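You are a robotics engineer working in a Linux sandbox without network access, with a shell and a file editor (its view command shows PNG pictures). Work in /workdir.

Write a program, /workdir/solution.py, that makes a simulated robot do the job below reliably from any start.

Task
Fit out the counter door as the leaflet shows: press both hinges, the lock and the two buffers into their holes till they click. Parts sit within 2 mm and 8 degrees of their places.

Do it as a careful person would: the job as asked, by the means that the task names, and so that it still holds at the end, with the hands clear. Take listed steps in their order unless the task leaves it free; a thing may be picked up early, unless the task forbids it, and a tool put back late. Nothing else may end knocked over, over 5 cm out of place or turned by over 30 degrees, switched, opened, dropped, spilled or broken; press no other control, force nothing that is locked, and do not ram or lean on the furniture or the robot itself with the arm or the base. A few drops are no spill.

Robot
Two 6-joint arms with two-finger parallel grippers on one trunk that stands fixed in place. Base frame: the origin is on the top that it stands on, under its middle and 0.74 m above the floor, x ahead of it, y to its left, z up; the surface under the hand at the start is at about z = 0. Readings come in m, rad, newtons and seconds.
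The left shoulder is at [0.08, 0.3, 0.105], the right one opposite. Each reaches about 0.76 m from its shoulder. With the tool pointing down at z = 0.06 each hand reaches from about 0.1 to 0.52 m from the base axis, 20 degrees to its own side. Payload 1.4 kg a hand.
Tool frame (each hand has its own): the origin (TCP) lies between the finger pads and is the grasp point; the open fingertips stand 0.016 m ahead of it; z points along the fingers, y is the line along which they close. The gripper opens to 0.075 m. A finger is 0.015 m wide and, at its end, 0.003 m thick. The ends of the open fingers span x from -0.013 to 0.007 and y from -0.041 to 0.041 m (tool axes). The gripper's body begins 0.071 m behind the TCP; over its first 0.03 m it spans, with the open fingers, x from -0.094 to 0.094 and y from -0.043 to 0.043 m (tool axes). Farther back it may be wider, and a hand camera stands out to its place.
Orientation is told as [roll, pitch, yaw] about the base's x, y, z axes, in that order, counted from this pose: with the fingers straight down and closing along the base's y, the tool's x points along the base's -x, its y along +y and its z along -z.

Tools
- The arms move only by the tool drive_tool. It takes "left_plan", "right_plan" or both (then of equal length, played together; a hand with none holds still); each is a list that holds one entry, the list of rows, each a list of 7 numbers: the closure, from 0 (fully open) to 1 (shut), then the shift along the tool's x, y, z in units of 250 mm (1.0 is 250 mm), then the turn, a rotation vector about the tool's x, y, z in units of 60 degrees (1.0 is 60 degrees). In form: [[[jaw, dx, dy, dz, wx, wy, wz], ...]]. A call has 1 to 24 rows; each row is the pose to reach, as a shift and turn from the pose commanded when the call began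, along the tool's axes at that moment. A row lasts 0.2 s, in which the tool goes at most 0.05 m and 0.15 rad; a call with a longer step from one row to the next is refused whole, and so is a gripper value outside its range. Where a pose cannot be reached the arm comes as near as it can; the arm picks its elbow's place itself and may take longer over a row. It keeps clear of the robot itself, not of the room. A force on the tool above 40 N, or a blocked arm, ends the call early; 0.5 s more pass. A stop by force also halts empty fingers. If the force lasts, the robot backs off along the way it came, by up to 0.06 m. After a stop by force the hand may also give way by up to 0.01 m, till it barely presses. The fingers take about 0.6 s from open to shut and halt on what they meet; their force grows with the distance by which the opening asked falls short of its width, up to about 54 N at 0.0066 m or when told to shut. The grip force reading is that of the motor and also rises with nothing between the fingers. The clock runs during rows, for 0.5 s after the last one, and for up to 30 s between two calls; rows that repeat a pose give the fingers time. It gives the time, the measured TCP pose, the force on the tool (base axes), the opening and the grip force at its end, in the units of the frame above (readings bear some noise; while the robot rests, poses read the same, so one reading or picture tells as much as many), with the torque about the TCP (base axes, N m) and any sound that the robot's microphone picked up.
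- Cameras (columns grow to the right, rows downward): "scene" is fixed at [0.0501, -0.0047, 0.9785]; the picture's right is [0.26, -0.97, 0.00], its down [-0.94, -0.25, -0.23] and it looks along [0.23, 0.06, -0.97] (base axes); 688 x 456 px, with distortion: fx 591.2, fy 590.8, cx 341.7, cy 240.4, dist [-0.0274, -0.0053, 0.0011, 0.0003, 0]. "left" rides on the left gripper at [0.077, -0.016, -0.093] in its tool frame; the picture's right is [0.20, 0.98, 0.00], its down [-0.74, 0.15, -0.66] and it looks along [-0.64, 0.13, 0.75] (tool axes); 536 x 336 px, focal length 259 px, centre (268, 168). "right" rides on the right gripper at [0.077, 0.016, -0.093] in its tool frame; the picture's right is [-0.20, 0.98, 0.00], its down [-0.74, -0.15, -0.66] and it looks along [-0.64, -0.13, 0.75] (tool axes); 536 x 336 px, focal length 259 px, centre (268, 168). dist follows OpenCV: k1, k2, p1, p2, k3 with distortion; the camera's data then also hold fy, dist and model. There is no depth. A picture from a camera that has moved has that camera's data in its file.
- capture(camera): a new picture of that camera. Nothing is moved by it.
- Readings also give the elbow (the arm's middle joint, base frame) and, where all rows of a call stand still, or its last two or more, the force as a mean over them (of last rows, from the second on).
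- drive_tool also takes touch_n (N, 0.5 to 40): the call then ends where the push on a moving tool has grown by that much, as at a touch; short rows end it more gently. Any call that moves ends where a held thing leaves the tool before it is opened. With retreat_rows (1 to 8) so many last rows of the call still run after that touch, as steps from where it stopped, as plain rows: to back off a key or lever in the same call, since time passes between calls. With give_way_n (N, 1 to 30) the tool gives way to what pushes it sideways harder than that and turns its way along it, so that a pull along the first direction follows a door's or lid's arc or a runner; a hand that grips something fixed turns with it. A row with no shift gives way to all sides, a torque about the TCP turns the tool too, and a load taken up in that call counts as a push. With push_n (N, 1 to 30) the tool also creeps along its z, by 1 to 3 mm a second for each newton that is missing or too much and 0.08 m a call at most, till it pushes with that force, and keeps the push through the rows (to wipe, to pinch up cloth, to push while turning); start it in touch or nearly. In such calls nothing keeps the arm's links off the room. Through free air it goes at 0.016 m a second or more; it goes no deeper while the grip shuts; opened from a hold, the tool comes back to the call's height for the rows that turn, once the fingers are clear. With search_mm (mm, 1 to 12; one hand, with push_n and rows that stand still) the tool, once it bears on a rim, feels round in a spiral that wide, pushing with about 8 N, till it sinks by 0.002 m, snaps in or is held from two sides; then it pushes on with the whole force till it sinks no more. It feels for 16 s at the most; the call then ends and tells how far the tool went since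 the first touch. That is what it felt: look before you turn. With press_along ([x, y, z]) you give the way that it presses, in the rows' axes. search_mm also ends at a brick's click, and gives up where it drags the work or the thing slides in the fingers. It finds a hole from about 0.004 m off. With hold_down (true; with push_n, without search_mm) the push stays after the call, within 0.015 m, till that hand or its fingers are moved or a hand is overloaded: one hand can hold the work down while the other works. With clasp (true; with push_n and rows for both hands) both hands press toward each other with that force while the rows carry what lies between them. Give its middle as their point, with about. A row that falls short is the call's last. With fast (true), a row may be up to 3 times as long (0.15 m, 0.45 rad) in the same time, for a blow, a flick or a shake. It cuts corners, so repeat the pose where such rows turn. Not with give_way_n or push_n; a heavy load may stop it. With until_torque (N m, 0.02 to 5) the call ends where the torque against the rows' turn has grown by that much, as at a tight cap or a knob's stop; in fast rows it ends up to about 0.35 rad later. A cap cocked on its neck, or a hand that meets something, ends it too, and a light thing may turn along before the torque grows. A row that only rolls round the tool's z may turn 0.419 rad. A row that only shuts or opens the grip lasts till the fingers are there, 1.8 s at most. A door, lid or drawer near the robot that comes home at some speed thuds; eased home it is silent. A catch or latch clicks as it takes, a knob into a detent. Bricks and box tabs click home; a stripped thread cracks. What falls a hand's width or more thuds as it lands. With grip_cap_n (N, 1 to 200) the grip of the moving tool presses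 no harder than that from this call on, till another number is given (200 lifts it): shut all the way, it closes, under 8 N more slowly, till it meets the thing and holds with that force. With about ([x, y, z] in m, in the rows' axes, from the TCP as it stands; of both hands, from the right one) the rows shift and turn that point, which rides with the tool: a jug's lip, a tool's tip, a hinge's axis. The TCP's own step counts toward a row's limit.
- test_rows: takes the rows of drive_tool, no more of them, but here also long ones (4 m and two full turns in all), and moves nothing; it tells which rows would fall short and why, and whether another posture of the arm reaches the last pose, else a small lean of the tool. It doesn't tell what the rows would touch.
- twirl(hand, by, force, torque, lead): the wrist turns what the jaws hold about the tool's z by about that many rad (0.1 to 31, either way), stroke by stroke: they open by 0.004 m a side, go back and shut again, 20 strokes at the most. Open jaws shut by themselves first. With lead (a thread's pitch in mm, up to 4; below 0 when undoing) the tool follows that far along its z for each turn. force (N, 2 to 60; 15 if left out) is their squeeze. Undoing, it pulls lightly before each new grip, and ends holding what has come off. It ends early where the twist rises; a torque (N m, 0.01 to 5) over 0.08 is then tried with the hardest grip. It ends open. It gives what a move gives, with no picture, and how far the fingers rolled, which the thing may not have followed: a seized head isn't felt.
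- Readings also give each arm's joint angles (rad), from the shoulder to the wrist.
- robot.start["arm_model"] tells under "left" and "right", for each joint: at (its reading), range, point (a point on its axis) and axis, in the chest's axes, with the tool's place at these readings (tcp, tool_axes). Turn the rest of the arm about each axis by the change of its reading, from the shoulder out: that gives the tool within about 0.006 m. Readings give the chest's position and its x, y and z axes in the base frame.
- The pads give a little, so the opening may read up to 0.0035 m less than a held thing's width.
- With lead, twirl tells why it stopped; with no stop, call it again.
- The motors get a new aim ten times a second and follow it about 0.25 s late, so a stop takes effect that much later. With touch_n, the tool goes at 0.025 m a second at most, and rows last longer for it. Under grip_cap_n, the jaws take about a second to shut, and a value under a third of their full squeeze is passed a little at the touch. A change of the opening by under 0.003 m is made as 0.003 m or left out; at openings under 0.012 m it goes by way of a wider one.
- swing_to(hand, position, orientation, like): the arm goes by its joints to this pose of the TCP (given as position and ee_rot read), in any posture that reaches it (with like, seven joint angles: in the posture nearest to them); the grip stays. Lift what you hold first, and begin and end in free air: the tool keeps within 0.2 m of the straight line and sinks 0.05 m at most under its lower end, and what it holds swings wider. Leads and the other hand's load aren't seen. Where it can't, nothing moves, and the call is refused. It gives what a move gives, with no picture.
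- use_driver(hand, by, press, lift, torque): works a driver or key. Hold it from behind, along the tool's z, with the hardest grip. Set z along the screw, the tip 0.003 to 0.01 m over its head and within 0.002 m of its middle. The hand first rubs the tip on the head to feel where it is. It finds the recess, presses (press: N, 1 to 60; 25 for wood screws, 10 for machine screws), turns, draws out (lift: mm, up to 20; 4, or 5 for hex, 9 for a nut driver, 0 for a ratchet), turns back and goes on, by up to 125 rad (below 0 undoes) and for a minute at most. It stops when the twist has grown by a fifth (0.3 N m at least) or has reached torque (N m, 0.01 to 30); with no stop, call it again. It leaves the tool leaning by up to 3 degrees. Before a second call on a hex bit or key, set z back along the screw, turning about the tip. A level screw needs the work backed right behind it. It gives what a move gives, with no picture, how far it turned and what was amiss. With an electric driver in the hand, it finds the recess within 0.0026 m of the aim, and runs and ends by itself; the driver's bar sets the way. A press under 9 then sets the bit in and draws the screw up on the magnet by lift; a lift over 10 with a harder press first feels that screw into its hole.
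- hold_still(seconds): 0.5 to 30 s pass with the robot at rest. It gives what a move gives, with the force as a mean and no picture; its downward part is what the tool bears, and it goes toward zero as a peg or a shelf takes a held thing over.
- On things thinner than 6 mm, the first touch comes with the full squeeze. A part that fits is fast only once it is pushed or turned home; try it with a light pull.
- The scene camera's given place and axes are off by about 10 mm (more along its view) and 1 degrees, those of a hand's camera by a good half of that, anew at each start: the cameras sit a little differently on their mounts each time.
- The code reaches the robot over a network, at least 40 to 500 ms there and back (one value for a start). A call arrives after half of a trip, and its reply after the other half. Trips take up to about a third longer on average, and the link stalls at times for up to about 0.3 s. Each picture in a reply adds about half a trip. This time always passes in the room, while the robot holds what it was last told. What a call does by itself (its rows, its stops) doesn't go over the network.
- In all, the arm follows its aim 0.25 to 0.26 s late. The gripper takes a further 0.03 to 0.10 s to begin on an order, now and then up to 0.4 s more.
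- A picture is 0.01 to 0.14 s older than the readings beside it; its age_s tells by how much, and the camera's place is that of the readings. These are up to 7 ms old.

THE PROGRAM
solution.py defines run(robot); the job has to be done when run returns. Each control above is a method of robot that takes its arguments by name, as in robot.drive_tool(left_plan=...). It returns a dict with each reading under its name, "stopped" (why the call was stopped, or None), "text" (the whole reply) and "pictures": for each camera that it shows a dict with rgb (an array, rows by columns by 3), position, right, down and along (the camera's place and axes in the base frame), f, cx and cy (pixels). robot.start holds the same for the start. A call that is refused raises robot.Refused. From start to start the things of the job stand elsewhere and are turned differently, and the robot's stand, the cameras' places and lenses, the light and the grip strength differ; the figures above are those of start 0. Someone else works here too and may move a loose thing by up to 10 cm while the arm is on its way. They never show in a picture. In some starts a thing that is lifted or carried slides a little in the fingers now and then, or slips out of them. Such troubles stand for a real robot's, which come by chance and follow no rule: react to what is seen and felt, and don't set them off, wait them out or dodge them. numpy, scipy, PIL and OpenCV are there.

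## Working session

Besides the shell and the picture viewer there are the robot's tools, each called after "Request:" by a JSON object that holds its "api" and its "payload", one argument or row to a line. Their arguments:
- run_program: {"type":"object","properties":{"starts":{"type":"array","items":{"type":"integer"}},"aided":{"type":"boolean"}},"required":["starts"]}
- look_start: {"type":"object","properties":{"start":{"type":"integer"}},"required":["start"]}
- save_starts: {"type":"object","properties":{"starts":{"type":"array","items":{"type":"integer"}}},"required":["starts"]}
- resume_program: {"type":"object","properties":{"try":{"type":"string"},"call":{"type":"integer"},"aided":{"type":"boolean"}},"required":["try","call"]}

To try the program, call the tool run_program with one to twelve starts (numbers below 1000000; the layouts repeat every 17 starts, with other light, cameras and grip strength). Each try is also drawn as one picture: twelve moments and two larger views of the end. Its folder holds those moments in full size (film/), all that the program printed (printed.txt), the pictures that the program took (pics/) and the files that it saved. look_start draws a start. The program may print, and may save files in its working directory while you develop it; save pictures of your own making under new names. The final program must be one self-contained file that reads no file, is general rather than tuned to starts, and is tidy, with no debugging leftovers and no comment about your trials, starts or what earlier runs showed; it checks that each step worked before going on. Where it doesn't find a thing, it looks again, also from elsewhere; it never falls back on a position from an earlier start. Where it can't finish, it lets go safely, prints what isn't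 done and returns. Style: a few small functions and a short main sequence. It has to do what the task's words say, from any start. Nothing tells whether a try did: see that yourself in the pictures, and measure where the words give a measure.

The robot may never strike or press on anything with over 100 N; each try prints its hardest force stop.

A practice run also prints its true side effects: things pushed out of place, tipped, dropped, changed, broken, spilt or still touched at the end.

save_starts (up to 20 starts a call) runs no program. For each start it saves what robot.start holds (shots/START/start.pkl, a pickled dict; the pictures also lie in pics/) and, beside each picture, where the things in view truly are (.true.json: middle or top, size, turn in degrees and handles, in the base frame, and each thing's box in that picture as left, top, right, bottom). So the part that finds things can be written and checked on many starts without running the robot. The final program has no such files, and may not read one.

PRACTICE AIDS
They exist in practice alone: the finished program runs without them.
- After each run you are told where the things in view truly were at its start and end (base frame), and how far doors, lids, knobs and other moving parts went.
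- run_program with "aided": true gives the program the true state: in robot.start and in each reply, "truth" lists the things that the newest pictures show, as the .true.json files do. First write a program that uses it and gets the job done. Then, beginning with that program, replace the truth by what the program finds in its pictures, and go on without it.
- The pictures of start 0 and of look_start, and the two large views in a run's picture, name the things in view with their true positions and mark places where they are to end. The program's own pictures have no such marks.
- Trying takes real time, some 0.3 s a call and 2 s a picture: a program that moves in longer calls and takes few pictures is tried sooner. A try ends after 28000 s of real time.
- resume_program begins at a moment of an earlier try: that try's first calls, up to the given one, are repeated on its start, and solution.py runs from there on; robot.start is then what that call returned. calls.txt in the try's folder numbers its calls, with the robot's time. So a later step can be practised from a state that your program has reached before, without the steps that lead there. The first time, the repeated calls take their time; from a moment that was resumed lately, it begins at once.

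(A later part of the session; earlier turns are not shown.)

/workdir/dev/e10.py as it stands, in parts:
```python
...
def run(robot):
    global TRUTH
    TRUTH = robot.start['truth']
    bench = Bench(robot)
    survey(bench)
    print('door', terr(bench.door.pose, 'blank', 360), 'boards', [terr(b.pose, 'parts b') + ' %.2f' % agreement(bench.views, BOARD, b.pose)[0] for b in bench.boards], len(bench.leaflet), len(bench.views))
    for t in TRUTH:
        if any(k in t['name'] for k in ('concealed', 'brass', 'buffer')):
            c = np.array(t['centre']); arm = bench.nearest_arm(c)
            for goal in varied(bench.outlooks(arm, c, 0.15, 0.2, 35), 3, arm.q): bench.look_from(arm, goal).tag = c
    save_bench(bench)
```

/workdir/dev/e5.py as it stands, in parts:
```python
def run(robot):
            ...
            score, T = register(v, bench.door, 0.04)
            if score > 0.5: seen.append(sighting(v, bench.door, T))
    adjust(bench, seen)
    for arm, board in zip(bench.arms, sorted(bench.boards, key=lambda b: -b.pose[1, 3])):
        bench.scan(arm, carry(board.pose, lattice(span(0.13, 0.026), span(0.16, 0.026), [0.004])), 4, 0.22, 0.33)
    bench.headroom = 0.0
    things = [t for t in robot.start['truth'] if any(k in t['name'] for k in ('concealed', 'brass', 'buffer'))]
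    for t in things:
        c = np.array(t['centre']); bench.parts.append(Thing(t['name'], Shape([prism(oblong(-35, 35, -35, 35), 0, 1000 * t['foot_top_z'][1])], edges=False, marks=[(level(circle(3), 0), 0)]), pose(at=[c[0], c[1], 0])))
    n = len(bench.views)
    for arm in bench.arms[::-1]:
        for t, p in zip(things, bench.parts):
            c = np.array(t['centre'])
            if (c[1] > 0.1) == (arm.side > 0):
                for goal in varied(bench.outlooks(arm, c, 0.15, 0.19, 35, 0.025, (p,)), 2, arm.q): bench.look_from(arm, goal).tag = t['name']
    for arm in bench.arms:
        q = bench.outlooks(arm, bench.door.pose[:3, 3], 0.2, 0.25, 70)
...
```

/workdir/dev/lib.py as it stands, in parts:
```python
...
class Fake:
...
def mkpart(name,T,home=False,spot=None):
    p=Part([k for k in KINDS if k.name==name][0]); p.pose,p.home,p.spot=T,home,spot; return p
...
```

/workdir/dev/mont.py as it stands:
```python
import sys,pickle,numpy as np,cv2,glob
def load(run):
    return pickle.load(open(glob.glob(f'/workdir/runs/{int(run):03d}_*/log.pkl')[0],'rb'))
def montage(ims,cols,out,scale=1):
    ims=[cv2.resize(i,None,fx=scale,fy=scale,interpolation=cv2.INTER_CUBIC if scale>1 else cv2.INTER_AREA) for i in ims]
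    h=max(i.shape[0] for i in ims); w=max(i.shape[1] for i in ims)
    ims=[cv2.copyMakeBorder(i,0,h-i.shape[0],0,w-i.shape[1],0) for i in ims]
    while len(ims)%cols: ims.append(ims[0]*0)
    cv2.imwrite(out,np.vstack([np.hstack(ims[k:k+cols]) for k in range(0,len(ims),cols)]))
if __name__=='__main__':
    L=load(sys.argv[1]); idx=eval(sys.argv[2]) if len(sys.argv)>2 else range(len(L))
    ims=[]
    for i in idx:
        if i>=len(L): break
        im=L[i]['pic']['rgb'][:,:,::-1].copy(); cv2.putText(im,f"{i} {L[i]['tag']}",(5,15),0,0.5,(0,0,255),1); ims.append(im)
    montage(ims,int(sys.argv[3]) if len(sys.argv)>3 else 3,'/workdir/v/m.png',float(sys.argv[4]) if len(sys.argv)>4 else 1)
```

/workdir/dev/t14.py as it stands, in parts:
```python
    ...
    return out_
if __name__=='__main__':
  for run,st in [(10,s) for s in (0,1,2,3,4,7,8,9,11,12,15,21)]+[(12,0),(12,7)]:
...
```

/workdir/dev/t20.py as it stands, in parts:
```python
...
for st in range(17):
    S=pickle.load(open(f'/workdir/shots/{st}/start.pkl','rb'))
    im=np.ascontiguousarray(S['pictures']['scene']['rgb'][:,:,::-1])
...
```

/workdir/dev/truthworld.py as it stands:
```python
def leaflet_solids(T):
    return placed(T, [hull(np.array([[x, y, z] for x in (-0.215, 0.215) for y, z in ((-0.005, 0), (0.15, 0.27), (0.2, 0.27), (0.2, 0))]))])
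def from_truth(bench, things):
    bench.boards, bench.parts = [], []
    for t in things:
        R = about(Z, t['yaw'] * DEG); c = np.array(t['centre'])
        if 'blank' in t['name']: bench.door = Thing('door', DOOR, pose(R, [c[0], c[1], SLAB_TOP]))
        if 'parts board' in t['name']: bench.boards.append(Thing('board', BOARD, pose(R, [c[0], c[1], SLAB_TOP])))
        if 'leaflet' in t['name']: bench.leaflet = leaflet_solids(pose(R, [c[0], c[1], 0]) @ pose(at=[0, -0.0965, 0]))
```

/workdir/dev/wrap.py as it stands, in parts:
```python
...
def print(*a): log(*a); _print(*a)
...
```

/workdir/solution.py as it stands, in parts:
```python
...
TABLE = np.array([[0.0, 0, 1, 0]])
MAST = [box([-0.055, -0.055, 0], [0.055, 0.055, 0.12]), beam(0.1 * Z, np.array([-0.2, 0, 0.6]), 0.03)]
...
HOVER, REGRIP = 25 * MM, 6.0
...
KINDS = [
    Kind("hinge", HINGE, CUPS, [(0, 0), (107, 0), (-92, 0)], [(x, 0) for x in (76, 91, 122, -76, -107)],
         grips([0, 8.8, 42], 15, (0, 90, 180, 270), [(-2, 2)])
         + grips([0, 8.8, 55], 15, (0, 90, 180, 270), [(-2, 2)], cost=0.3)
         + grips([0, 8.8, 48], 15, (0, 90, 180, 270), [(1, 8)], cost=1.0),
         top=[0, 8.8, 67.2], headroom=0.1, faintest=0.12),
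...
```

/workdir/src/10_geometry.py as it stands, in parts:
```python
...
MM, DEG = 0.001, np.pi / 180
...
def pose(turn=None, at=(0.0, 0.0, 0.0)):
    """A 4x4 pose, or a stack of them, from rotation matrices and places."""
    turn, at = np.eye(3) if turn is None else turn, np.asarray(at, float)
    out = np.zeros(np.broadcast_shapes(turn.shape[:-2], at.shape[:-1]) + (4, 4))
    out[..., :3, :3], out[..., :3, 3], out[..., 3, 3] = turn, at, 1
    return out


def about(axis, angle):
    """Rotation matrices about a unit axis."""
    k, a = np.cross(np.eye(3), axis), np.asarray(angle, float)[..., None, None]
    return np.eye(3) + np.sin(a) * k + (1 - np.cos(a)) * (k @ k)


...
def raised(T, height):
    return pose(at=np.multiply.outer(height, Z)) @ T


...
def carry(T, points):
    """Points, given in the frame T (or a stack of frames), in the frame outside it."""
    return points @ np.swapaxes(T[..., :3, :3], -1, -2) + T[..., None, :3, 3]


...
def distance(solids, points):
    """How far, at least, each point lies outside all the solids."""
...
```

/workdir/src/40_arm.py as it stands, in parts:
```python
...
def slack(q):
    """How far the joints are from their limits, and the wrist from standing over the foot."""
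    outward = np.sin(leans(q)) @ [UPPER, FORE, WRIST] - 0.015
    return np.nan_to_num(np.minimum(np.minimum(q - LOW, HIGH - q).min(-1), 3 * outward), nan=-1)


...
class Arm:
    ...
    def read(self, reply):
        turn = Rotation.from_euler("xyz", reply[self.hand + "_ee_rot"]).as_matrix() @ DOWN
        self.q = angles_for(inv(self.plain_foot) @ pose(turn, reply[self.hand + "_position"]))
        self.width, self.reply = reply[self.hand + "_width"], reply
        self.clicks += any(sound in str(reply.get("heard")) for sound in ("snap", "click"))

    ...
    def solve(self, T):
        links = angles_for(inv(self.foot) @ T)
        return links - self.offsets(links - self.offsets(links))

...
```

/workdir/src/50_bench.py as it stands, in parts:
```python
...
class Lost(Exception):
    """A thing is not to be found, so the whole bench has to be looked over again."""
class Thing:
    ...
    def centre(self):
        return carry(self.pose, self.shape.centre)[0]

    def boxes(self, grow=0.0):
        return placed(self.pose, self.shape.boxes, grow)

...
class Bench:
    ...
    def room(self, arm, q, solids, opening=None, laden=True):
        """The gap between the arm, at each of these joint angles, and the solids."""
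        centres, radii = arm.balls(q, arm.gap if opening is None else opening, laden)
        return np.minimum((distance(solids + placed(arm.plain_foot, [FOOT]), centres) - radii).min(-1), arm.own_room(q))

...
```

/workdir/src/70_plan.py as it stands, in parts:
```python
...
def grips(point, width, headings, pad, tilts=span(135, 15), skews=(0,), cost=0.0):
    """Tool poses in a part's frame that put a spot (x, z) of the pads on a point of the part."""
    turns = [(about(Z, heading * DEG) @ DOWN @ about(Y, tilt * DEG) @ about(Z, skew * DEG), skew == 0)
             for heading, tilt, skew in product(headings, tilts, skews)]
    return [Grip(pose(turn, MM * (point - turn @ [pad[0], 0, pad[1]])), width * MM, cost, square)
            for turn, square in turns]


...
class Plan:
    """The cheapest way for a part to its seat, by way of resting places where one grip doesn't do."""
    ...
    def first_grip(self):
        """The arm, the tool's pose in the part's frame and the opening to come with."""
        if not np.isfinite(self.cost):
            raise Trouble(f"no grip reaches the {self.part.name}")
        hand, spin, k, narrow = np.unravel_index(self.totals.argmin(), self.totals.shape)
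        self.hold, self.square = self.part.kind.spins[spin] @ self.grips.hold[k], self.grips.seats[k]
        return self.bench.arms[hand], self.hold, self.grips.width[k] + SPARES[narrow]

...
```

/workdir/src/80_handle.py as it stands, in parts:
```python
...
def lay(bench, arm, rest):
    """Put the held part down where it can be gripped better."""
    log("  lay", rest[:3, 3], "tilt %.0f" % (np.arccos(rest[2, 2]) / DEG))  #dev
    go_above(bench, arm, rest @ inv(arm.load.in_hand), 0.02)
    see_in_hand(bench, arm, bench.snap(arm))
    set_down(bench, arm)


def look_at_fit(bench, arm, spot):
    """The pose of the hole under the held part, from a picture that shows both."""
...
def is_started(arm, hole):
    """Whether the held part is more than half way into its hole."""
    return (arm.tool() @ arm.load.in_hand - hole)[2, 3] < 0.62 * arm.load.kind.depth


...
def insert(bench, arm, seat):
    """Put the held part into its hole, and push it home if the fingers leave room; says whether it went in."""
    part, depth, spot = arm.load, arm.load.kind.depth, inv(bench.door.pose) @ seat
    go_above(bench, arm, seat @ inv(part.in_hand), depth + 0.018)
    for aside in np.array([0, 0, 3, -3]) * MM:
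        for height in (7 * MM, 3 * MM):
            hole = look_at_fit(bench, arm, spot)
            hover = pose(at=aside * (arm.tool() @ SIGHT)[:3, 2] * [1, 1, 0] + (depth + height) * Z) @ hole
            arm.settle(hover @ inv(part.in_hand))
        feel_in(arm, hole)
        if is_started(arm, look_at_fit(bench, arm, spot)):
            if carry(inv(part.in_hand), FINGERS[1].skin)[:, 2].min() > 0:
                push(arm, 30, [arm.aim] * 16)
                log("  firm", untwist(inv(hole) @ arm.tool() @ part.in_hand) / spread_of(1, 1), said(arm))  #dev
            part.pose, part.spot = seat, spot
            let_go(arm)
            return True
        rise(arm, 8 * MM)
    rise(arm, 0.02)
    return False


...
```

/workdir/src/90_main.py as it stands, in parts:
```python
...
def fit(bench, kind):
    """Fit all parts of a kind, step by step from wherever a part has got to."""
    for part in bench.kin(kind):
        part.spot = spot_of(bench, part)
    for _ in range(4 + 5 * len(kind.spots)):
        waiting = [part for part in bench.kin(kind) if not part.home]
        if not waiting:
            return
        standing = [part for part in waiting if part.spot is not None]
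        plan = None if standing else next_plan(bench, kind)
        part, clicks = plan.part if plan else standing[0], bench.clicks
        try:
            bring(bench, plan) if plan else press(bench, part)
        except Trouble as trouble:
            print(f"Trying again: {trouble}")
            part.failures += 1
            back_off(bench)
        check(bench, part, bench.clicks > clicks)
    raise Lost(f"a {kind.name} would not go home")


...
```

```bash
cd /workdir; python - <<'E'
def sub(f,a,b):
    s=open(f).read(); assert s.count(a)==1,(f,a,s.count(a)); open(f,'w').write(s.replace(a,b))
f='src/80_handle.py'
sub(f,'''    part, depth, spot = arm.load, arm.load.kind.depth, inv(bench.door.pose) @ seat
''','''    part, depth, spot, clicks = arm.load, arm.load.kind.depth, inv(bench.door.pose) @ seat, arm.clicks
''')
sub(f,'''        if is_started(arm, look_at_fit(bench, arm, spot)):
''','''        if arm.clicks > clicks or is_started(arm, look_at_fit(bench, arm, spot)):
''')
f='src/90_main.py'
sub(f,'''    for _ in range(4 + 5 * len(kind.spots)):
        waiting = [part for part in bench.kin(kind) if not part.home]
        if not waiting:
            return
        standing = [part for part in waiting if part.spot is not None]
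''','''    steps = 4 + 5 * len(kind.spots)
    while not all(part.home for part in bench.kin(kind)):
        steps -= 1
        if steps < 0:
            raise Lost(f"a {kind.name} would not go home")
        standing = [part for part in bench.kin(kind) if part.spot is not None and not part.home]
''')
sub(f,'''bench.clicks > clicks)
    raise Lost(f"a {kind.name} would not go home")
''','''bench.clicks > clicks)
''')
E
cd dev; cat > t32.py <<'E'
from lib import *
def truth_bench(st):
    tr=[]
    for s in (st,st+17):
        for f in glob.glob(f'/workdir/shots/{s}/pics/*.true.json'):
            t=json.load(open(f)); t=t if isinstance(t,list) else t['things']
            for x in t:
                if not any(x['name']==y['name'] and norm(np.subtract(x['centre'],y['centre']))<.02 for y in tr): tr.append(x)
    r=Fake(); r.start=pickle.load(open(f'/workdir/shots/{st}/start.pkl','rb')); b=Bench(r); from_truth(b,tr); b.headroom=0
    for t in tr:
        for key,kind in zip(('concealed','brass','buffer'),KINDS):
            if key in t['name']:
                tilt=t['tilt']*(t['tilt']>10); tilt=-tilt if key=='concealed' and tilt<95 else tilt
                R=about(Z,t['yaw']*DEG)@about(X,tilt*DEG); T=pose(R,np.array(t['centre'])-R@kind.shape.centre)
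                if tilt or t['foot_top_z'][0]<.0005: T=raised(T,-carry(T,kind.shape.corners)[:,2].min())
                b.parts.append(mkpart(kind.name,T))
    return b
tl=lambda T:np.arccos(np.clip(-T[2,2],-1,1))/DEG*np.sign(T[2,0])
if __name__=='__main__':
  print([len(k.grips.hold) for k in KINDS])
  for st in map(int,sys.argv[1:]):
    b=truth_bench(st)
    for kind in KINDS:
        for p in b.kin(kind):
            out=[]; t=time.time()
            for s in kind.spots:
                P=Plan(b,p,s)
                if np.isfinite(P.cost):
                    arm,hold,o=P.first_grip(); out.append('%.1f %s %.0f/%.0f o%.0f'%(P.cost,arm.hand[0],tl(p.pose@hold),tl(hold),o/MM))
                else: out.append('INF %s %s'%(np.isfinite(P.picks).any(),np.isfinite(P.onward).any()))
            print(st,p.name,p.centre[:2],'t%.0f'%(np.arccos(p.pose[2,2])/DEG),' | '.join(out),'%.0fs'%(time.time()-t))
        b.parts=[p for p in b.parts if p.kind is not kind]+[mkpart(kind.name,b.door.pose@s) for s in kind.spots]
E
(python t32.py 0 1 2 3 4 5 6 7 8 > /tmp/a.txt &  python t32.py 9 10 11 12 13 14 15 16 > /tmp/b.txt; wait); cat /tmp/a.txt /tmp/b.txt
```

```text
[183, 114, 34]
0 hinge [0.37 0.27] t0 2.4 l -15/-15 o32 | 2.5 l -15/-15 o32 0s
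0 hinge [ 0.36 -0.26] t0 3.1 r -15/-15 o32 | 4.9 r -30/-30 o32 0s
0 lock [ 0.27 -0.23] t0 4.1 r 0/0 o53 0s
0 buffer [0.27 0.34] t90 10.0 l 38/-52 o30 | 9.3 l 38/-52 o30 0s
0 buffer [ 0.22 -0.25] t90 INF False True | INF False True 4s
1 hinge [0.56 0.24] t0 4.5 l -30/-30 o32 | 3.6 l -30/-30 o32 0s
1 hinge [ 0.18 -0.12] t0 3.0 r -15/-15 o32 | 2.7 l -15/-15 o32 0s
1 lock [0.11 0.01] t0 INF False True 2s
1 buffer [0.55 0.35] t90 INF False True | INF False True 3s
1 buffer [ 0.18 -0.2 ] t90 29.1 r -0/-90 o36 | 20.7 r -0/-90 o36 3s
2 hinge [0.39 0.27] t0 3.0 l -15/-15 o32 | 4.0 l -15/-15 o32 0s
2 hinge [ 0.33 -0.24] t0 4.1 r -30/-30 o32 | 2.8 r -15/-15 o32 0s
2 lock [ 0.32 -0.31] t0 4.7 r 0/0 o53 0s
2 buffer [ 0.39 -0.19] t90 18.9 r 0/-90 o30 | 18.9 r 0/-90 o30 4s
2 buffer [0.29 0.39] t90 17.0 l 0/-90 o30 | 17.7 l 0/-90 o30 4s
3 hinge [0.38 0.25] t0 2.1 l -15/-15 o32 | 3.0 l -15/-15 o32 0s
3 hinge [ 0.36 -0.26] t0 3.5 r -15/-15 o32 | 3.7 r -15/-15 o32 0s
3 lock [ 0.27 -0.23] t0 4.0 r 0/0 o53 0s
3 buffer [0.27 0.32] t180 INF False True | INF False True 4s
3 buffer [ 0.33 -0.33] t90 19.6 r 0/90 o36 | 19.7 r 0/90 o36 5s
4 hinge [0.38 0.23] t0 2.8 l -15/-15 o32 | 3.2 l -15/-15 o32 0s
4 hinge [ 0.38 -0.36] t0 2.7 r 0/0 o32 | 3.6 r -15/-15 o32 0s
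4 lock [ 0.31 -0.31] t0 3.8 r 0/0 o53 0s
4 buffer [0.26 0.32] t90 9.7 l 38/-52 o30 | 18.7 l 0/-90 o30 2s
4 buffer [ 0.21 -0.27] t90 19.8 r 0/90 o36 | 19.8 r 0/90 o36 3s
5 hinge [0.4  0.21] t0 11.0 l -15/-15 o32 | 4.7 l 0/0 o32 2s
5 hinge [ 0.36 -0.3 ] t0 2.7 r -15/-15 o32 | 2.0 r -15/-15 o32 0s
5 lock [ 0.22 -0.24] t0 4.8 r 0/0 o53 0s
5 buffer [0.23 0.3 ] t90 19.4 l 0/-90 o36 | 19.1 l 0/-90 o36 5s
5 buffer [ 0.19 -0.31] t90 9.7 r 38/-52 o30 | 18.1 r 0/90 o30 3s
6 hinge [0.37 0.21] t0 3.2 l -15/-15 o32 | 4.5 l -30/-30 o32 0s
6 hinge [ 0.39 -0.31] t0 3.6 r -15/-15 o32 | 2.8 r -15/-15 o32 0s
6 lock [ 0.3  -0.29] t0 3.9 r 0/0 o53 0s
6 buffer [0.3 0.3] t90 9.4 l -45/45 o30 | 10.7 l -45/45 o30 0s
6 buffer [ 0.42 -0.38] t90 19.7 r 0/90 o22 | 19.1 r 0/90 o22 4s
7 hinge [0.36 0.22] t0 3.8 l 15/15 o32 | 2.4 l 0/0 o32 0s
7 hinge [ 0.36 -0.3 ] t0 2.0 r 0/0 o32 | 2.9 r 0/0 o32 0s
7 lock [ 0.27 -0.28] t0 4.2 r 0/0 o53 0s
7 buffer [0.23 0.34] t90 19.2 l 0/-90 o30 | 19.3 l 0/90 o30 5s
7 buffer [ 0.27 -0.34] t0 4.3 r 0/0 o30 | 5.6 r 0/0 o30 1s
8 hinge [0.37 0.23] t0 5.8 l 30/30 o32 | 3.2 l 0/0 o32 0s
8 hinge [ 0.36 -0.3 ] t0 2.3 r -15/-15 o32 | 2.4 r -15/-15 o32 0s
8 lock [ 0.27 -0.28] t0 4.7 r 0/0 o53 0s
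8 buffer [0.24 0.34] t90 10.2 l 38/-52 o30 | 9.2 l 38/-52 o30 0s
8 buffer [ 0.22 -0.36] t90 21.0 r 0/-90 o36 | 20.0 r 0/-90 o36 5s
[183, 114, 34]
9 hinge [0.38 0.22] t0 3.8 l 15/15 o32 | 2.7 l -15/-15 o32 0s
9 hinge [ 0.38 -0.3 ] t0 2.3 r 0/0 o32 | 3.3 r 0/0 o32 0s
9 lock [ 0.29 -0.29] t0 4.8 r 0/0 o53 0s
9 buffer [ 0.42 -0.39] t125 29.5 r -10/-135 o30 | 29.7 r -10/-135 o30 3s
9 buffer [0.32 0.34] t90 20.1 l 0/90 o30 | 20.8 l 0/90 o30 5s
10 hinge [0.37 0.22] t0 3.0 l -15/-15 o32 | 4.2 l -30/-30 o32 0s
10 hinge [ 0.36 -0.32] t0 3.4 r -15/-15 o32 | 2.6 r -15/-15 o32 0s
10 lock [ 0.27 -0.29] t0 3.7 r 0/0 o53 0s
10 buffer [0.33 0.33] t90 19.1 l 0/-90 o30 | 18.5 l 0/-90 o30 3s
10 buffer [ 0.42 -0.35] t90 20.6 r -0/-90 o36 | 20.0 r -0/-90 o36 5s
11 hinge [0.22 0.29] t0 2.4 l 0/0 o32 | 3.7 l -15/-15 o32 0s
11 hinge [ 0.36 -0.2 ] t0 4.3 r -30/-30 o32 | 3.0 r -15/-15 o32 0s
11 lock [ 0.27 -0.18] t0 4.3 r 0/0 o53 0s
11 buffer [0.21 0.36] t90 19.2 l 0/90 o36 | 19.6 l 30/120 o30 3s
11 buffer [ 0.41 -0.28] t90 20.5 r -0/90 o36 | 20.7 r -0/90 o36 4s
12 hinge [0.64 0.27] t106 INF False True | INF False True 5s
12 hinge [ 0.22 -0.19] t91 20.3 r 1/-90 o32 | 19.5 r 1/-90 o32 5s
12 lock [ 0.14 -0.08] t0 4.3 l 0/0 o53 0s
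12 buffer [0.56 0.34] t180 INF False True | INF False True 3s
12 buffer [ 0.06 -0.08] t180 INF False True | INF False True 3s
13 hinge [0.36 0.32] t0 3.3 l -15/-15 o32 | 2.9 l -15/-15 o32 0s
13 hinge [ 0.37 -0.24] t0 3.1 r -15/-15 o32 | 2.4 r -15/-15 o32 0s
13 lock [ 0.28 -0.21] t0 12.5 r 0/0 o53 2s
13 buffer [0.22 0.36] t90 INF False True | INF False True 5s
13 buffer [ 0.27 -0.26] t0 INF True True | 4.9 r 0/0 o30 3s
14 hinge [0.36 0.23] t0 2.2 l -15/-15 o32 | 2.9 l -15/-15 o32 0s
14 hinge [ 0.36 -0.3 ] t0 3.4 r -15/-15 o32 | 4.6 r -30/-30 o32 0s
14 lock [ 0.22 -0.26] t0 4.4 r 0/0 o53 0s
14 buffer [ 0.21 -0.37] t90 20.0 r 0/90 o22 | 20.5 r 0/90 o22 5s
14 buffer [0.24 0.34] t90 17.8 l 0/90 o30 | 19.0 l 0/90 o30 5s
15 hinge [0.38 0.19] t0 2.8 l -15/-15 o32 | 3.1 l -15/-15 o32 0s
15 hinge [ 0.41 -0.38] t91 24.6 r 1/-90 o32 | 21.0 r 1/-90 o32 4s
15 lock [ 0.22 -0.34] t0 3.8 r 0/0 o53 0s
15 buffer [0.21 0.17] t90 11.4 r -51/39 o22 | 10.8 r -45/45 o30 0s
15 buffer [ 0.29 -0.44] t90 INF False True | INF False True 1s
16 hinge [0.35 0.24] t0 4.5 l -30/-30 o32 | 3.3 l -15/-15 o32 0s
16 hinge [ 0.36 -0.26] t0 2.7 r -15/-15 o32 | 2.0 r -15/-15 o32 0s
16 lock [ 0.27 -0.23] t0 4.6 r 0/0 o53 0s
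16 buffer [0.27 0.36] t90 8.8 l 38/-52 o30 | 8.5 l 38/-52 o30 0s
16 buffer [ 0.36 -0.33] t90 INF False True | INF False True 1s
```

```bash
cd /workdir/dev; cat > t33.py <<'E'
from t32 import *
for st,name,xy in ((0,'buffer',(.22,-.25)),(1,'lock',(.11,.01)),(1,'buffer',(.55,.35)),(3,'buffer',(.27,.32)),(12,'hinge',(.64,.27)),(12,'buffer',(.56,.34)),(12,'buffer',(.06,-.08)),(13,'buffer',(.22,.36)),(15,'buffer',(.29,-.44)),(16,'buffer',(.36,-.33))):
    b=truth_bench(st); p=min([p for p in b.parts if p.name==name],key=lambda p:norm(p.centre[:2]-xy)); kind=p.kind
    b.parts=[x for x in b.parts if KINDS.index(x.kind)>=KINDS.index(kind)]
    slabs=[s for t in b.slabs for s in t.boxes()]; c=p.centre*[1,1,0]+.009*Z
    print(st,name,p.centre,'to slab %.1f  part %.1f'%(distance(slabs,c[None])[0]/MM,distance(slabs,carry(p.pose,p.shape.corners)).min()/MM),'leaflet %.0f'%(distance(b.leaflet,c[None])[0]/MM))
    tools=(p.pose@kind.spins[:,None]@kind.grips.hold).reshape(-1,4,4); W=np.tile(kind.grips.width,len(kind.spins)); ok=(np.abs(tools[:,2,1])<.4)&(tools[:,2,2]<-.4); tools,W=tools[ok],W[ok]
    for a in b.arms:
        q=a.solve(tools); fr=np.minimum(slack(q),slack(a.solve(raised(tools,HOVER)))+.03); k=fr>.06
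        if not k.any(): continue
        G={n:b.room(a,q[k],S,W[k]+6*MM,False)/MM for n,S in (('table',[TABLE]),('slabs',slabs),('mast',MAST),('leaf',b.leaflet),('parts',[s for x in b.parts if x is not p for s in x.boxes()] or MAST))}
        m=np.min(list(G.values()),0); i=m.argmax(); print('    ',a.hand,k.sum(),'of',len(k),'tilt %.0f'%tl(tools[k][i]),W[k][i],{n:round(float(g[i]),1) for n,g in G.items()})
E
python t33.py
```

```text
0 buffer [ 0.22 -0.25  0.01] to slab 11.1  part -0.5 leaflet 231
     left 12 of 121 tilt -33 0.0158 {'table': -1.9, 'slabs': -1.2, 'mast': 71.8, 'leaf': 133.0, 'parts': 143.9}
     right 60 of 121 tilt -0 0.022 {'table': 1.8, 'slabs': -1.1, 'mast': 4.5, 'leaf': 4.5, 'parts': 4.5}
1 lock [0.11 0.01 0.01] to slab 11.2  part -2.0 leaflet 219
     left 32 of 54 tilt 15 0.0394 {'table': 17.8, 'slabs': -0.2, 'mast': 12.4, 'leaf': 131.1, 'parts': 125.2}
     right 34 of 54 tilt 0 0.044 {'table': 18.0, 'slabs': -0.0, 'mast': 0.3, 'leaf': 133.2, 'parts': 112.8}
1 buffer [0.55 0.35 0.01] to slab 14.7  part 3.1 leaflet 173
     left 36 of 121 tilt -15 0.022 {'table': -1.8, 'slabs': -1.7, 'mast': 114.1, 'leaf': 114.1, 'parts': 114.1}
3 buffer [0.27 0.32 0.01] to slab 8.0  part 0.1 leaflet 185
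     left 55 of 120 tilt 38 0.0158 {'table': 1.5, 'slabs': -0.0, 'mast': 97.6, 'leaf': 97.6, 'parts': 97.6}
     right 15 of 120 tilt -45 0.0158 {'table': 2.3, 'slabs': -5.0, 'mast': 57.5, 'leaf': 146.0, 'parts': 146.0}
12 hinge [0.64 0.27 0.01] to slab 14.6  part 3.8 leaflet 125
12 buffer [0.56 0.34 0.01] to slab 10.4  part 2.5 leaflet 150
     left 37 of 120 tilt -52 0.0158 {'table': -1.0, 'slabs': -4.0, 'mast': 111.1, 'leaf': 111.1, 'parts': 111.1}
12 buffer [ 0.06 -0.08  0.01] to slab 7.4  part -0.5 leaflet 213
     left 49 of 120 tilt -45 0.0158 {'table': 2.3, 'slabs': -5.0, 'mast': -5.4, 'leaf': 127.1, 'parts': 127.1}
     right 53 of 120 tilt -45 0.0158 {'table': -2.8, 'slabs': -5.0, 'mast': -2.8, 'leaf': -2.8, 'parts': -2.8}
13 buffer [0.22 0.36 0.01] to slab 13.1  part 1.8 leaflet 222
     left 61 of 121 tilt -0 0.022 {'table': 1.8, 'slabs': -1.1, 'mast': 10.5, 'leaf': 10.5, 'parts': 10.5}
     right 1 of 121 tilt -60 0.022 {'table': -24.6, 'slabs': -6.1, 'mast': 54.9, 'leaf': 144.1, 'parts': 145.9}
15 buffer [ 0.29 -0.44  0.01] to slab 10.3  part -1.2 leaflet 168
     right 67 of 121 tilt 0 0.022 {'table': 1.8, 'slabs': -1.1, 'mast': 120.3, 'leaf': 120.3, 'parts': 120.3}
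16 buffer [ 0.36 -0.33  0.01] to slab 9.6  part -1.4 leaflet 99
     left 4 of 121 tilt -56 0.0158 {'table': -15.6, 'slabs': -22.6, 'mast': 64.9, 'leaf': 89.0, 'parts': 155.4}
     right 63 of 121 tilt 0 0.022 {'table': 1.8, 'slabs': -0.2, 'mast': 136.7, 'leaf': 81.0, 'parts': 136.7}
```

```bash
cd /workdir; ls; ls src dev; wc -l src/*; cat dev/build.sh; cat dev/wrap.py
```

```text
__pycache__
dev
pics
runs
shots
solution.py
src
start0
v
dev:
base.py
build.sh
cal.pkl
cal.py
cal0.py
cal2.py
cal9.pkl
calls.py
col.py
crop.py
door_geo.py
e1.py
e10.py
e2.py
e3.py
e4.py
e5.py
e6.py
e7.py
e8.py
e9.py
fing.pkl
fits.py
kin.py
lib.py
mont.py
pics.py
t1.py
t10.py
t11.py
t12.py
t13.py
t14.py
t15.py
t16.py
t17.py
t18.py
t19.py
t2.py
t20.py
t21.py
t22.py
t23.py
t24.py
t25.py
t26.py
t27.py
t28.py
t29.py
t3.py
t30.py
t31.py
t32.py
t33.py
t4.py
t5.py
t6.py
t7.py
t8.py
t9.py
truthworld.py
wrap.py

src:
10_geometry.py
20_shapes.py
30_vision.py
40_arm.py
50_bench.py
60_survey.py
62_find.py
65_survey.py
70_plan.py
75_parts.py
80_handle.py
90_main.py
  120 src/10_geometry.py
  132 src/20_shapes.py
  159 src/30_vision.py
  231 src/40_arm.py
  205 src/50_bench.py
   52 src/60_survey.py
   90 src/62_find.py
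   73 src/65_survey.py
  163 src/70_plan.py
  112 src/75_parts.py
  184 src/80_handle.py
   97 src/90_main.py
 1618 total
#!/bin/bash
# usage: build.sh [dev files...]  (none: final)
cd /workdir
for f in src/[0-9]*.py; do cat $f; echo; echo; done | sed -e :a -e '/^\n*$/{$d;N;ba' -e '}' > solution.py
if [ $# = 0 ]; then sed -i '/#dev$/d' solution.py; fi
for f in "$@"; do echo; echo; cat dev/$f; done >> solution.py
python -m py_compile solution.py && wc -l solution.py
# ======== dev wrapper
import pickle, time, traceback
NOTES, CALLS, LINES, BENCH = [], [], [], []
def note(**kw): NOTES.append(dict(kw, call=len(CALLS)))
def said(arm):
    r = [c[2] for c in CALLS if c[0] == 'drive_tool'][-1]
    return 'F%s ' % r[arm.hand + '_ft_force'] + ' | '.join(l[:150] for l in r['text'].split('\n') if not l.startswith(('left', 'right', 'chest', 'clock')))
def log(*a, fit=None):
    s = '%d t%.0f ' % (len(CALLS), TAP.clock) + ' '.join(str(x.round(3) if isinstance(x, np.ndarray) and np.abs(x).max() < 0.9 else x.round(1) if isinstance(x, np.ndarray) else x) for x in a)
    LINES.append(s)
    if fit:
        views, shape, T, blockers = fit
        note(text=s, marks=[(v.n, v.edges(shape, T, blockers).pixel, v.project(carry(T, shape.centre))[0]) for v in views])
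_snap = Bench.snap
def snap(self, arm):
    v = _snap(self, arm); v.n = len(CALLS) - 1; BENCH[:] = [self]
    return v
Bench.snap = snap
_print = print
def print(*a): log(*a); _print(*a)
def save_bench(bench, name='bench.pkl'):
    d = dict(views=[dict(v.__dict__, arm=v.arm.hand, rgb=None) for v in bench.views], door=bench.door.pose, boards=[b.pose for b in bench.boards], leaflet=bench.leaflet,
             arms=[{k: v for k, v in a.__dict__.items() if k not in ('robot', 'load', 'reply')} for a in bench.arms], parts=[(p.name, p.pose) for p in bench.parts])
    pickle.dump(d, open(name, 'wb'))
_next_plan = next_plan
def next_plan(bench, kind):
    save_bench(bench, 'bench%d.pkl' % len(CALLS)); log('plan', kind.name)
    return _next_plan(bench, kind)
class Tap:
    def __init__(s, robot): s.r = robot; s.start = robot.start; s.Refused = robot.Refused; s.clock = 0
    def __getattr__(s, name):
        def call(**kw):
            try: out = getattr(s.r, name)(**kw)
            except s.r.Refused as e:
                CALLS.append((name, kw, {'refused': str(e)})); print('REFUSED', name, str(e)[:200]); raise
            keep = dict(out)
            keep['pictures'] = {k: dict(p, rgb=cv2.imencode('.png', p['rgb'])[1]) for k, p in (out.get('pictures') or {}).items()}
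            CALLS.append((name, kw, keep)); s.clock = out.get('clock', s.clock)
            if out.get('stopped') or out.get('heard'): log('    !', out.get('stopped') or '', out.get('heard') or '')
            return out
        return call
_run = run
def run(robot):
    global TAP
    np.set_printoptions(precision=3, suppress=True, linewidth=200)
    t = time.process_time(); TAP = tap = Tap(robot)
    try: _run(tap)
    except Exception: print(traceback.format_exc()[-1200:])
    finally:
        pickle.dump(dict(start=robot.start, calls=CALLS, notes=NOTES), open('log.pkl', 'wb'))
        print('cpu %.0f s, pictures %d' % (time.process_time() - t, sum(c[0] == 'capture' for c in CALLS)))
        open('log.txt', 'w').write('\n'.join(LINES) + '\n')
```

```bash
cd /workdir; cat src/10_geometry.py src/20_shapes.py
```

```text
"""Fit out the counter door: press in both hinges, then the lock, then the two buffers.

The arms calibrate themselves on the door and the parts boards, find each part by fitting its
shape to the pictures, and plan a grip that suits both the part's rest and its hole.
"""
from collections import namedtuple
from contextlib import suppress
from functools import lru_cache
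from itertools import permutations, product

import cv2
import numpy as np
from numpy.linalg import inv, norm
from scipy.optimize import least_squares
from scipy.sparse.csgraph import dijkstra
from scipy.spatial import ConvexHull
from scipy.spatial.transform import Rotation

MM, DEG = 0.001, np.pi / 180
X, Y, Z = np.eye(3)


# ---------------------------------------------------------------- poses and solids

def pose(turn=None, at=(0.0, 0.0, 0.0)):
    """A 4x4 pose, or a stack of them, from rotation matrices and places."""
    turn, at = np.eye(3) if turn is None else turn, np.asarray(at, float)
    out = np.zeros(np.broadcast_shapes(turn.shape[:-2], at.shape[:-1]) + (4, 4))
    out[..., :3, :3], out[..., :3, 3], out[..., 3, 3] = turn, at, 1
    return out


def about(axis, angle):
    """Rotation matrices about a unit axis."""
    k, a = np.cross(np.eye(3), axis), np.asarray(angle, float)[..., None, None]
    return np.eye(3) + np.sin(a) * k + (1 - np.cos(a)) * (k @ k)


def twist(x):
    """The pose given by a rotation vector followed by a shift."""
    return pose(Rotation.from_rotvec(x[..., :3]).as_matrix(), x[..., 3:])


def untwist(T):
    return np.concatenate([Rotation.from_matrix(T[..., :3, :3]).as_rotvec(), T[..., :3, 3]], -1)


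def raised(T, height):
    return pose(at=np.multiply.outer(height, Z)) @ T


def righted(T):
    return pose(about(Z, np.arctan2(T[1, 0], T[0, 0])), T[:3, 3])


def carry(T, points):
    """Points, given in the frame T (or a stack of frames), in the frame outside it."""
    return points @ np.swapaxes(T[..., :3, :3], -1, -2) + T[..., None, :3, 3]


def unit(v):
    return v / np.maximum(norm(v, axis=-1, keepdims=True), 1e-12)


def lattice(*axes):
    return np.stack(np.meshgrid(*axes, indexing="ij"), -1).reshape(-1, len(axes)).astype(float)


def span(reach, step):
    return np.arange(-round(reach / step), round(reach / step) + 1) * step


def hull(points):
    """A convex solid as rows (normal, offset), which are negative inside it."""
    return np.unique(ConvexHull(points).equations.round(7), axis=0)


def box(low, high):
    return np.c_[np.r_[np.eye(3), -np.eye(3)], np.r_[-np.array(high, float), low]]


def placed(T, solids, grow=0.0):
    back = inv(T)
    return [solid @ back - [0, 0, 0, grow] for solid in solids]


def beam(start, end, radius):
    along = unit(end - start)
    side = unit(np.cross(along, Z + 0.01 * X))
    frame = pose(np.c_[side, np.cross(along, side), along], start)
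    return placed(frame, [box([0, 0, 0], [0, 0, norm(end - start)])], radius)[0]


def stacked(solids):
    return np.concatenate(solids).astype("f4"), np.cumsum([0] + [len(s) for s in solids[:-1]])


def distance(solids, points):
    """How far, at least, each point lies outside all the solids."""
    planes, firsts = stacked(solids)
    flat, out = points.reshape(-1, 3).astype("f4"), []
    for chunk in np.array_split(flat, len(flat) // 8000 + 1):
        heights = planes[:, :3] @ chunk.T + planes[:, 3:]
        out.append(np.min([h.max(0) for h in np.split(heights, firsts[1:])], 0))
    return np.concatenate(out).reshape(points.shape[:-1])


def crosses(solids, starts, ends):
    """Which of the segments pass through a solid."""
    if not solids or not len(starts):
        return np.zeros(len(starts), bool)
    planes, firsts = stacked(solids)
    a = starts.astype("f4") @ planes[:, :3].T + planes[:, 3]
    slope = (ends - starts).astype("f4") @ planes[:, :3].T + np.float32(1e-12)
    t = -a / slope
    enter = np.maximum.reduceat(np.where(slope < 0, t, 0), firsts, axis=1)
    leave = np.minimum.reduceat(np.where(slope < 0, 1, t), firsts, axis=1)
    return (np.maximum(enter, 0) < np.minimum(leave, 1)).any(1)


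# ---------------------------------------------------------------- shapes (drawn in mm)

def circle(r, x=0.0, y=0.0, n=24):
    angles = (np.arange(n) + 0.5) * 2 * np.pi / n
    return np.c_[x + r * np.cos(angles), y + r * np.sin(angles)]


def oblong(x0, x1, y0, y1, r=0.0):
    """A rectangle's outline, its corners rounded by r."""
    corners = np.array([[x1 - r, y1 - r], [x0 + r, y1 - r], [x0 + r, y0 + r], [x1 - r, y0 + r]])
    return np.repeat(corners, 6, 0) + circle(r) if r else corners


def level(outline, z):
    return np.c_[outline, np.full(len(outline), z)] * MM


def prism(outline, z0, z1, top=None):
    return level(outline, z0), level(outline if top is None else top, z1)


def stations(loop, pitch):
    """Evenly spaced points round a loop, with the direction and the number of the side of each."""
    sides = np.roll(loop, -1, 0) - loop
    ends = np.cumsum(norm(sides, axis=1))
    count = max(8, round(ends[-1] / pitch))
    run = (np.arange(count) + 0.5) * ends[-1] / count
    side = np.searchsorted(ends, run)
    way = unit(sides[side])
    return loop[side] + sides[side] - (ends[side] - run)[:, None] * way, way, side


def skin_points(pieces, extra=16):
    """The pieces' main corners, and more points in the widest gaps between them."""
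    chosen = np.unique(np.vstack([loop[::len(loop) // 4] for piece in pieces for loop in piece]), axis=0)
    dense = np.vstack([stations(loop, 3 * MM)[0] for low, high in pieces for loop in np.linspace(low, high, 7)])
    for _ in range(extra):
        chosen = np.vstack([chosen, dense[norm(dense[:, None] - chosen, axis=2).min(1).argmax()]])
    return chosen


class Shape:
    """Convex pieces and flat marks on them, with samples of the edges that a camera sees.

    A tone says whether the thing or the mark is lighter (1) or darker (-1) than what is round it.
    """

    def __init__(self, pieces, marks=(), tone=0, pitch=2.5, edges=True):
        self.solids = [hull(np.vstack(piece)) for piece in pieces]
        self.cores = placed(np.eye(4), self.solids, -0.25 * MM)
        self.boxes = [box(np.vstack(piece).min(0), np.vstack(piece).max(0)) for piece in pieces]
        self.corners = np.vstack([np.vstack(piece) for piece in pieces])
        self.centre = (self.corners.min(0) + self.corners.max(0)) / 2
        self.skin = skin_points(pieces)
        self.tone, self.rows = tone, []
        for low, high in pieces if edges else ():
            self.add_piece(low, high, pitch * MM)
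        for loop, mark_tone in marks:
            at, way, _ = stations(loop, min(pitch * MM, np.ptp(loop, axis=0).max() / 4))
            up = unit(np.cross(loop, np.roll(loop, -1, 0)).sum(0))
            self.add(at + 0.05 * MM * up, way, up, up, np.cross(way, up), mark_tone, False)
        rows = np.vstack(self.rows or [np.zeros((1, 17))])
        rows = rows[distance(self.solids, rows[:, :3] + 0.2 * MM * rows[:, 9:12]) > 0.1 * MM]
        self.at, self.way, self.face_a, self.face_b, self.out = np.split(rows[:, :15], 5, 1)
        self.tones, self.outline_only = rows[:, 15], rows[:, 16] > 0

    def add(self, at, way, face_a, face_b, out, tone, outline_only):
        columns = [np.broadcast_to(v, at.shape) for v in (at, way, face_a, face_b, out)]
        self.rows.append(np.hstack(columns + [np.tile([tone, outline_only], (len(at), 1))]))

    def add_piece(self, low, high, pitch):
        faces = unit(np.cross(np.roll(low, -1, 0) - low, high - low))
        for loop, lid in ((low, -Z), (high, Z)):
            at, way, side = stations(loop, pitch)
            self.add(at, way, lid, faces[side], lid + faces[side], self.tone, self.tone != 0)
        for a, b, face, before in zip(low, high, faces, np.roll(faces, 1, 0)):
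            count = int(norm(b - a) / pitch + 0.3)
            at = a + (b - a) * (np.arange(count)[:, None] + 0.5) / max(count, 1)
            self.add(at, unit(b - a), face, before, face + before, self.tone, self.tone != 0 or len(low) > 8)

    def visible(self, eye):
        """The numbers of the edge samples that show from a point in the shape's own frame."""
        sight = eye - self.at
        a, b = (sight * self.face_a).sum(1) > 0, (sight * self.face_b).sum(1) > 0
        shown = np.flatnonzero(np.where(self.outline_only, a ^ b, a | b))
        at = self.at[shown]
        if self.tone:
            beyond = at + 0.5 * MM * unit(self.out[shown])
            return shown[~crosses(self.solids, 2 * beyond - eye, eye)]
        return shown[~crosses(self.cores, at, eye)]


def slab(outline, thickness, holes=()):
    marks = [(level(outline, 0), 1)] + [(level(circle(r, x, y), 0), -1) for x, y, r in holes]
    (x0, y0), (x1, y1) = outline.min(0), outline.max(0)
    return Shape([prism(oblong(x0, x1, y0, y1), -thickness, 0)], marks, pitch=5, edges=False)


def finger_pieces(side, profile):
    """A finger from rows (z, rear x, front x, inner y, outer y), as it stands when shut."""
    loops = [level(oblong(x0, x1, *np.sort([side * y0, side * y1])), z)
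             for z, x0, x1, y0, y1 in profile]
    return list(zip(loops, loops[1:]))


SLAB_TOP = 18 * MM
CUPS, LOCK_HOLE, BUFFER_HOLES = [(-95, 78), (95, 78)], (0, -74), [(-138, -82), (138, -82)]
DOOR = slab(oblong(-160, 160, -100, 100), 18,
            [(x, y, 17.6) for x, y in CUPS] + [(x + s, y - 9.5, 4.1) for x, y in CUPS for s in (-22.5, 22.5)]
            + [(*LOCK_HOLE, 9.6), (-13.5, -60.5, 2.7), (13.5, -60.5, 2.7)] + [(x, y, 3.1) for x, y in BUFFER_HOLES])
BOARD = slab(oblong(-62.5, 62.5, -90, 90, 6), 18)
LEAFLET = slab(oblong(-210, 210, 0, 306), 3)
LEAFLET_LEAN = pose(about(X, 60 * DEG))

# A part's origin is the point that comes to lie in the middle of its hole's mouth; z is up.
HINGE = Shape(
    [prism(oblong(-31.3, 31.3, -18.6, -0.4, 9), 0, 1.8), prism(circle(18.6), 0, 1.8), prism(circle(17.4), -12, 0),
     prism(circle(3.9, -22.5, -9.5, 12), -10, 0), prism(circle(3.9, 22.5, -9.5, 12), -10, 0),
     prism(oblong(-9, 9, 1.6, 16.2, 2), 1.8, 66.9)],
    [(level(oblong(-10.4, 10.4, -13, 13), 1.8), -1)]
    + [(level(circle(3.7, x, -9.5), 1.8), -1) for x in (-22.5, 22.5)]
    + [(level(circle(3.1, 0, z), -1.6) @ about(X, -90 * DEG), -1) for z in (32, 50)])
LOCK = Shape(
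    [prism(oblong(-19.7, 19.7, -19.7, 19.7), 0, 13), prism(oblong(-8.5, 8.5, -24.3, -19.7), 3.9, 9.5),
     prism(circle(9.3), -16, 0), prism(circle(2.4, -13.5, 13.5, 12), -13, 0), prism(circle(2.4, 13.5, 13.5, 12), -13, 0)],
    [(level(circle(2.8, x, 13.6), 13), -1) for x in (-13.6, 13.6)], pitch=2)
BUFFER = Shape([prism(circle(7.9), 0, 9.1), prism(circle(7.9), 9.1, 11.3, circle(6.1)), prism(circle(2.8, n=12), -8.7, 0)],
               tone=-1, pitch=1.3)

FINGER = [(-71, -94, 7, 4, 27), (-55, -94, 6.6, 3.1, 24), (-29.5, -62, 6.6, 1.8, 13.8),
          (-14.6, -43.5, 6.5, 0.9, 7.6), (-2.1, -28, 6.3, 0.2, 5.5), (13, -9.1, 6.3, 0, 3)]
FINGERS = {side: Shape(finger_pieces(side, FINGER), edges=False) for side in (-1, 1)}
```

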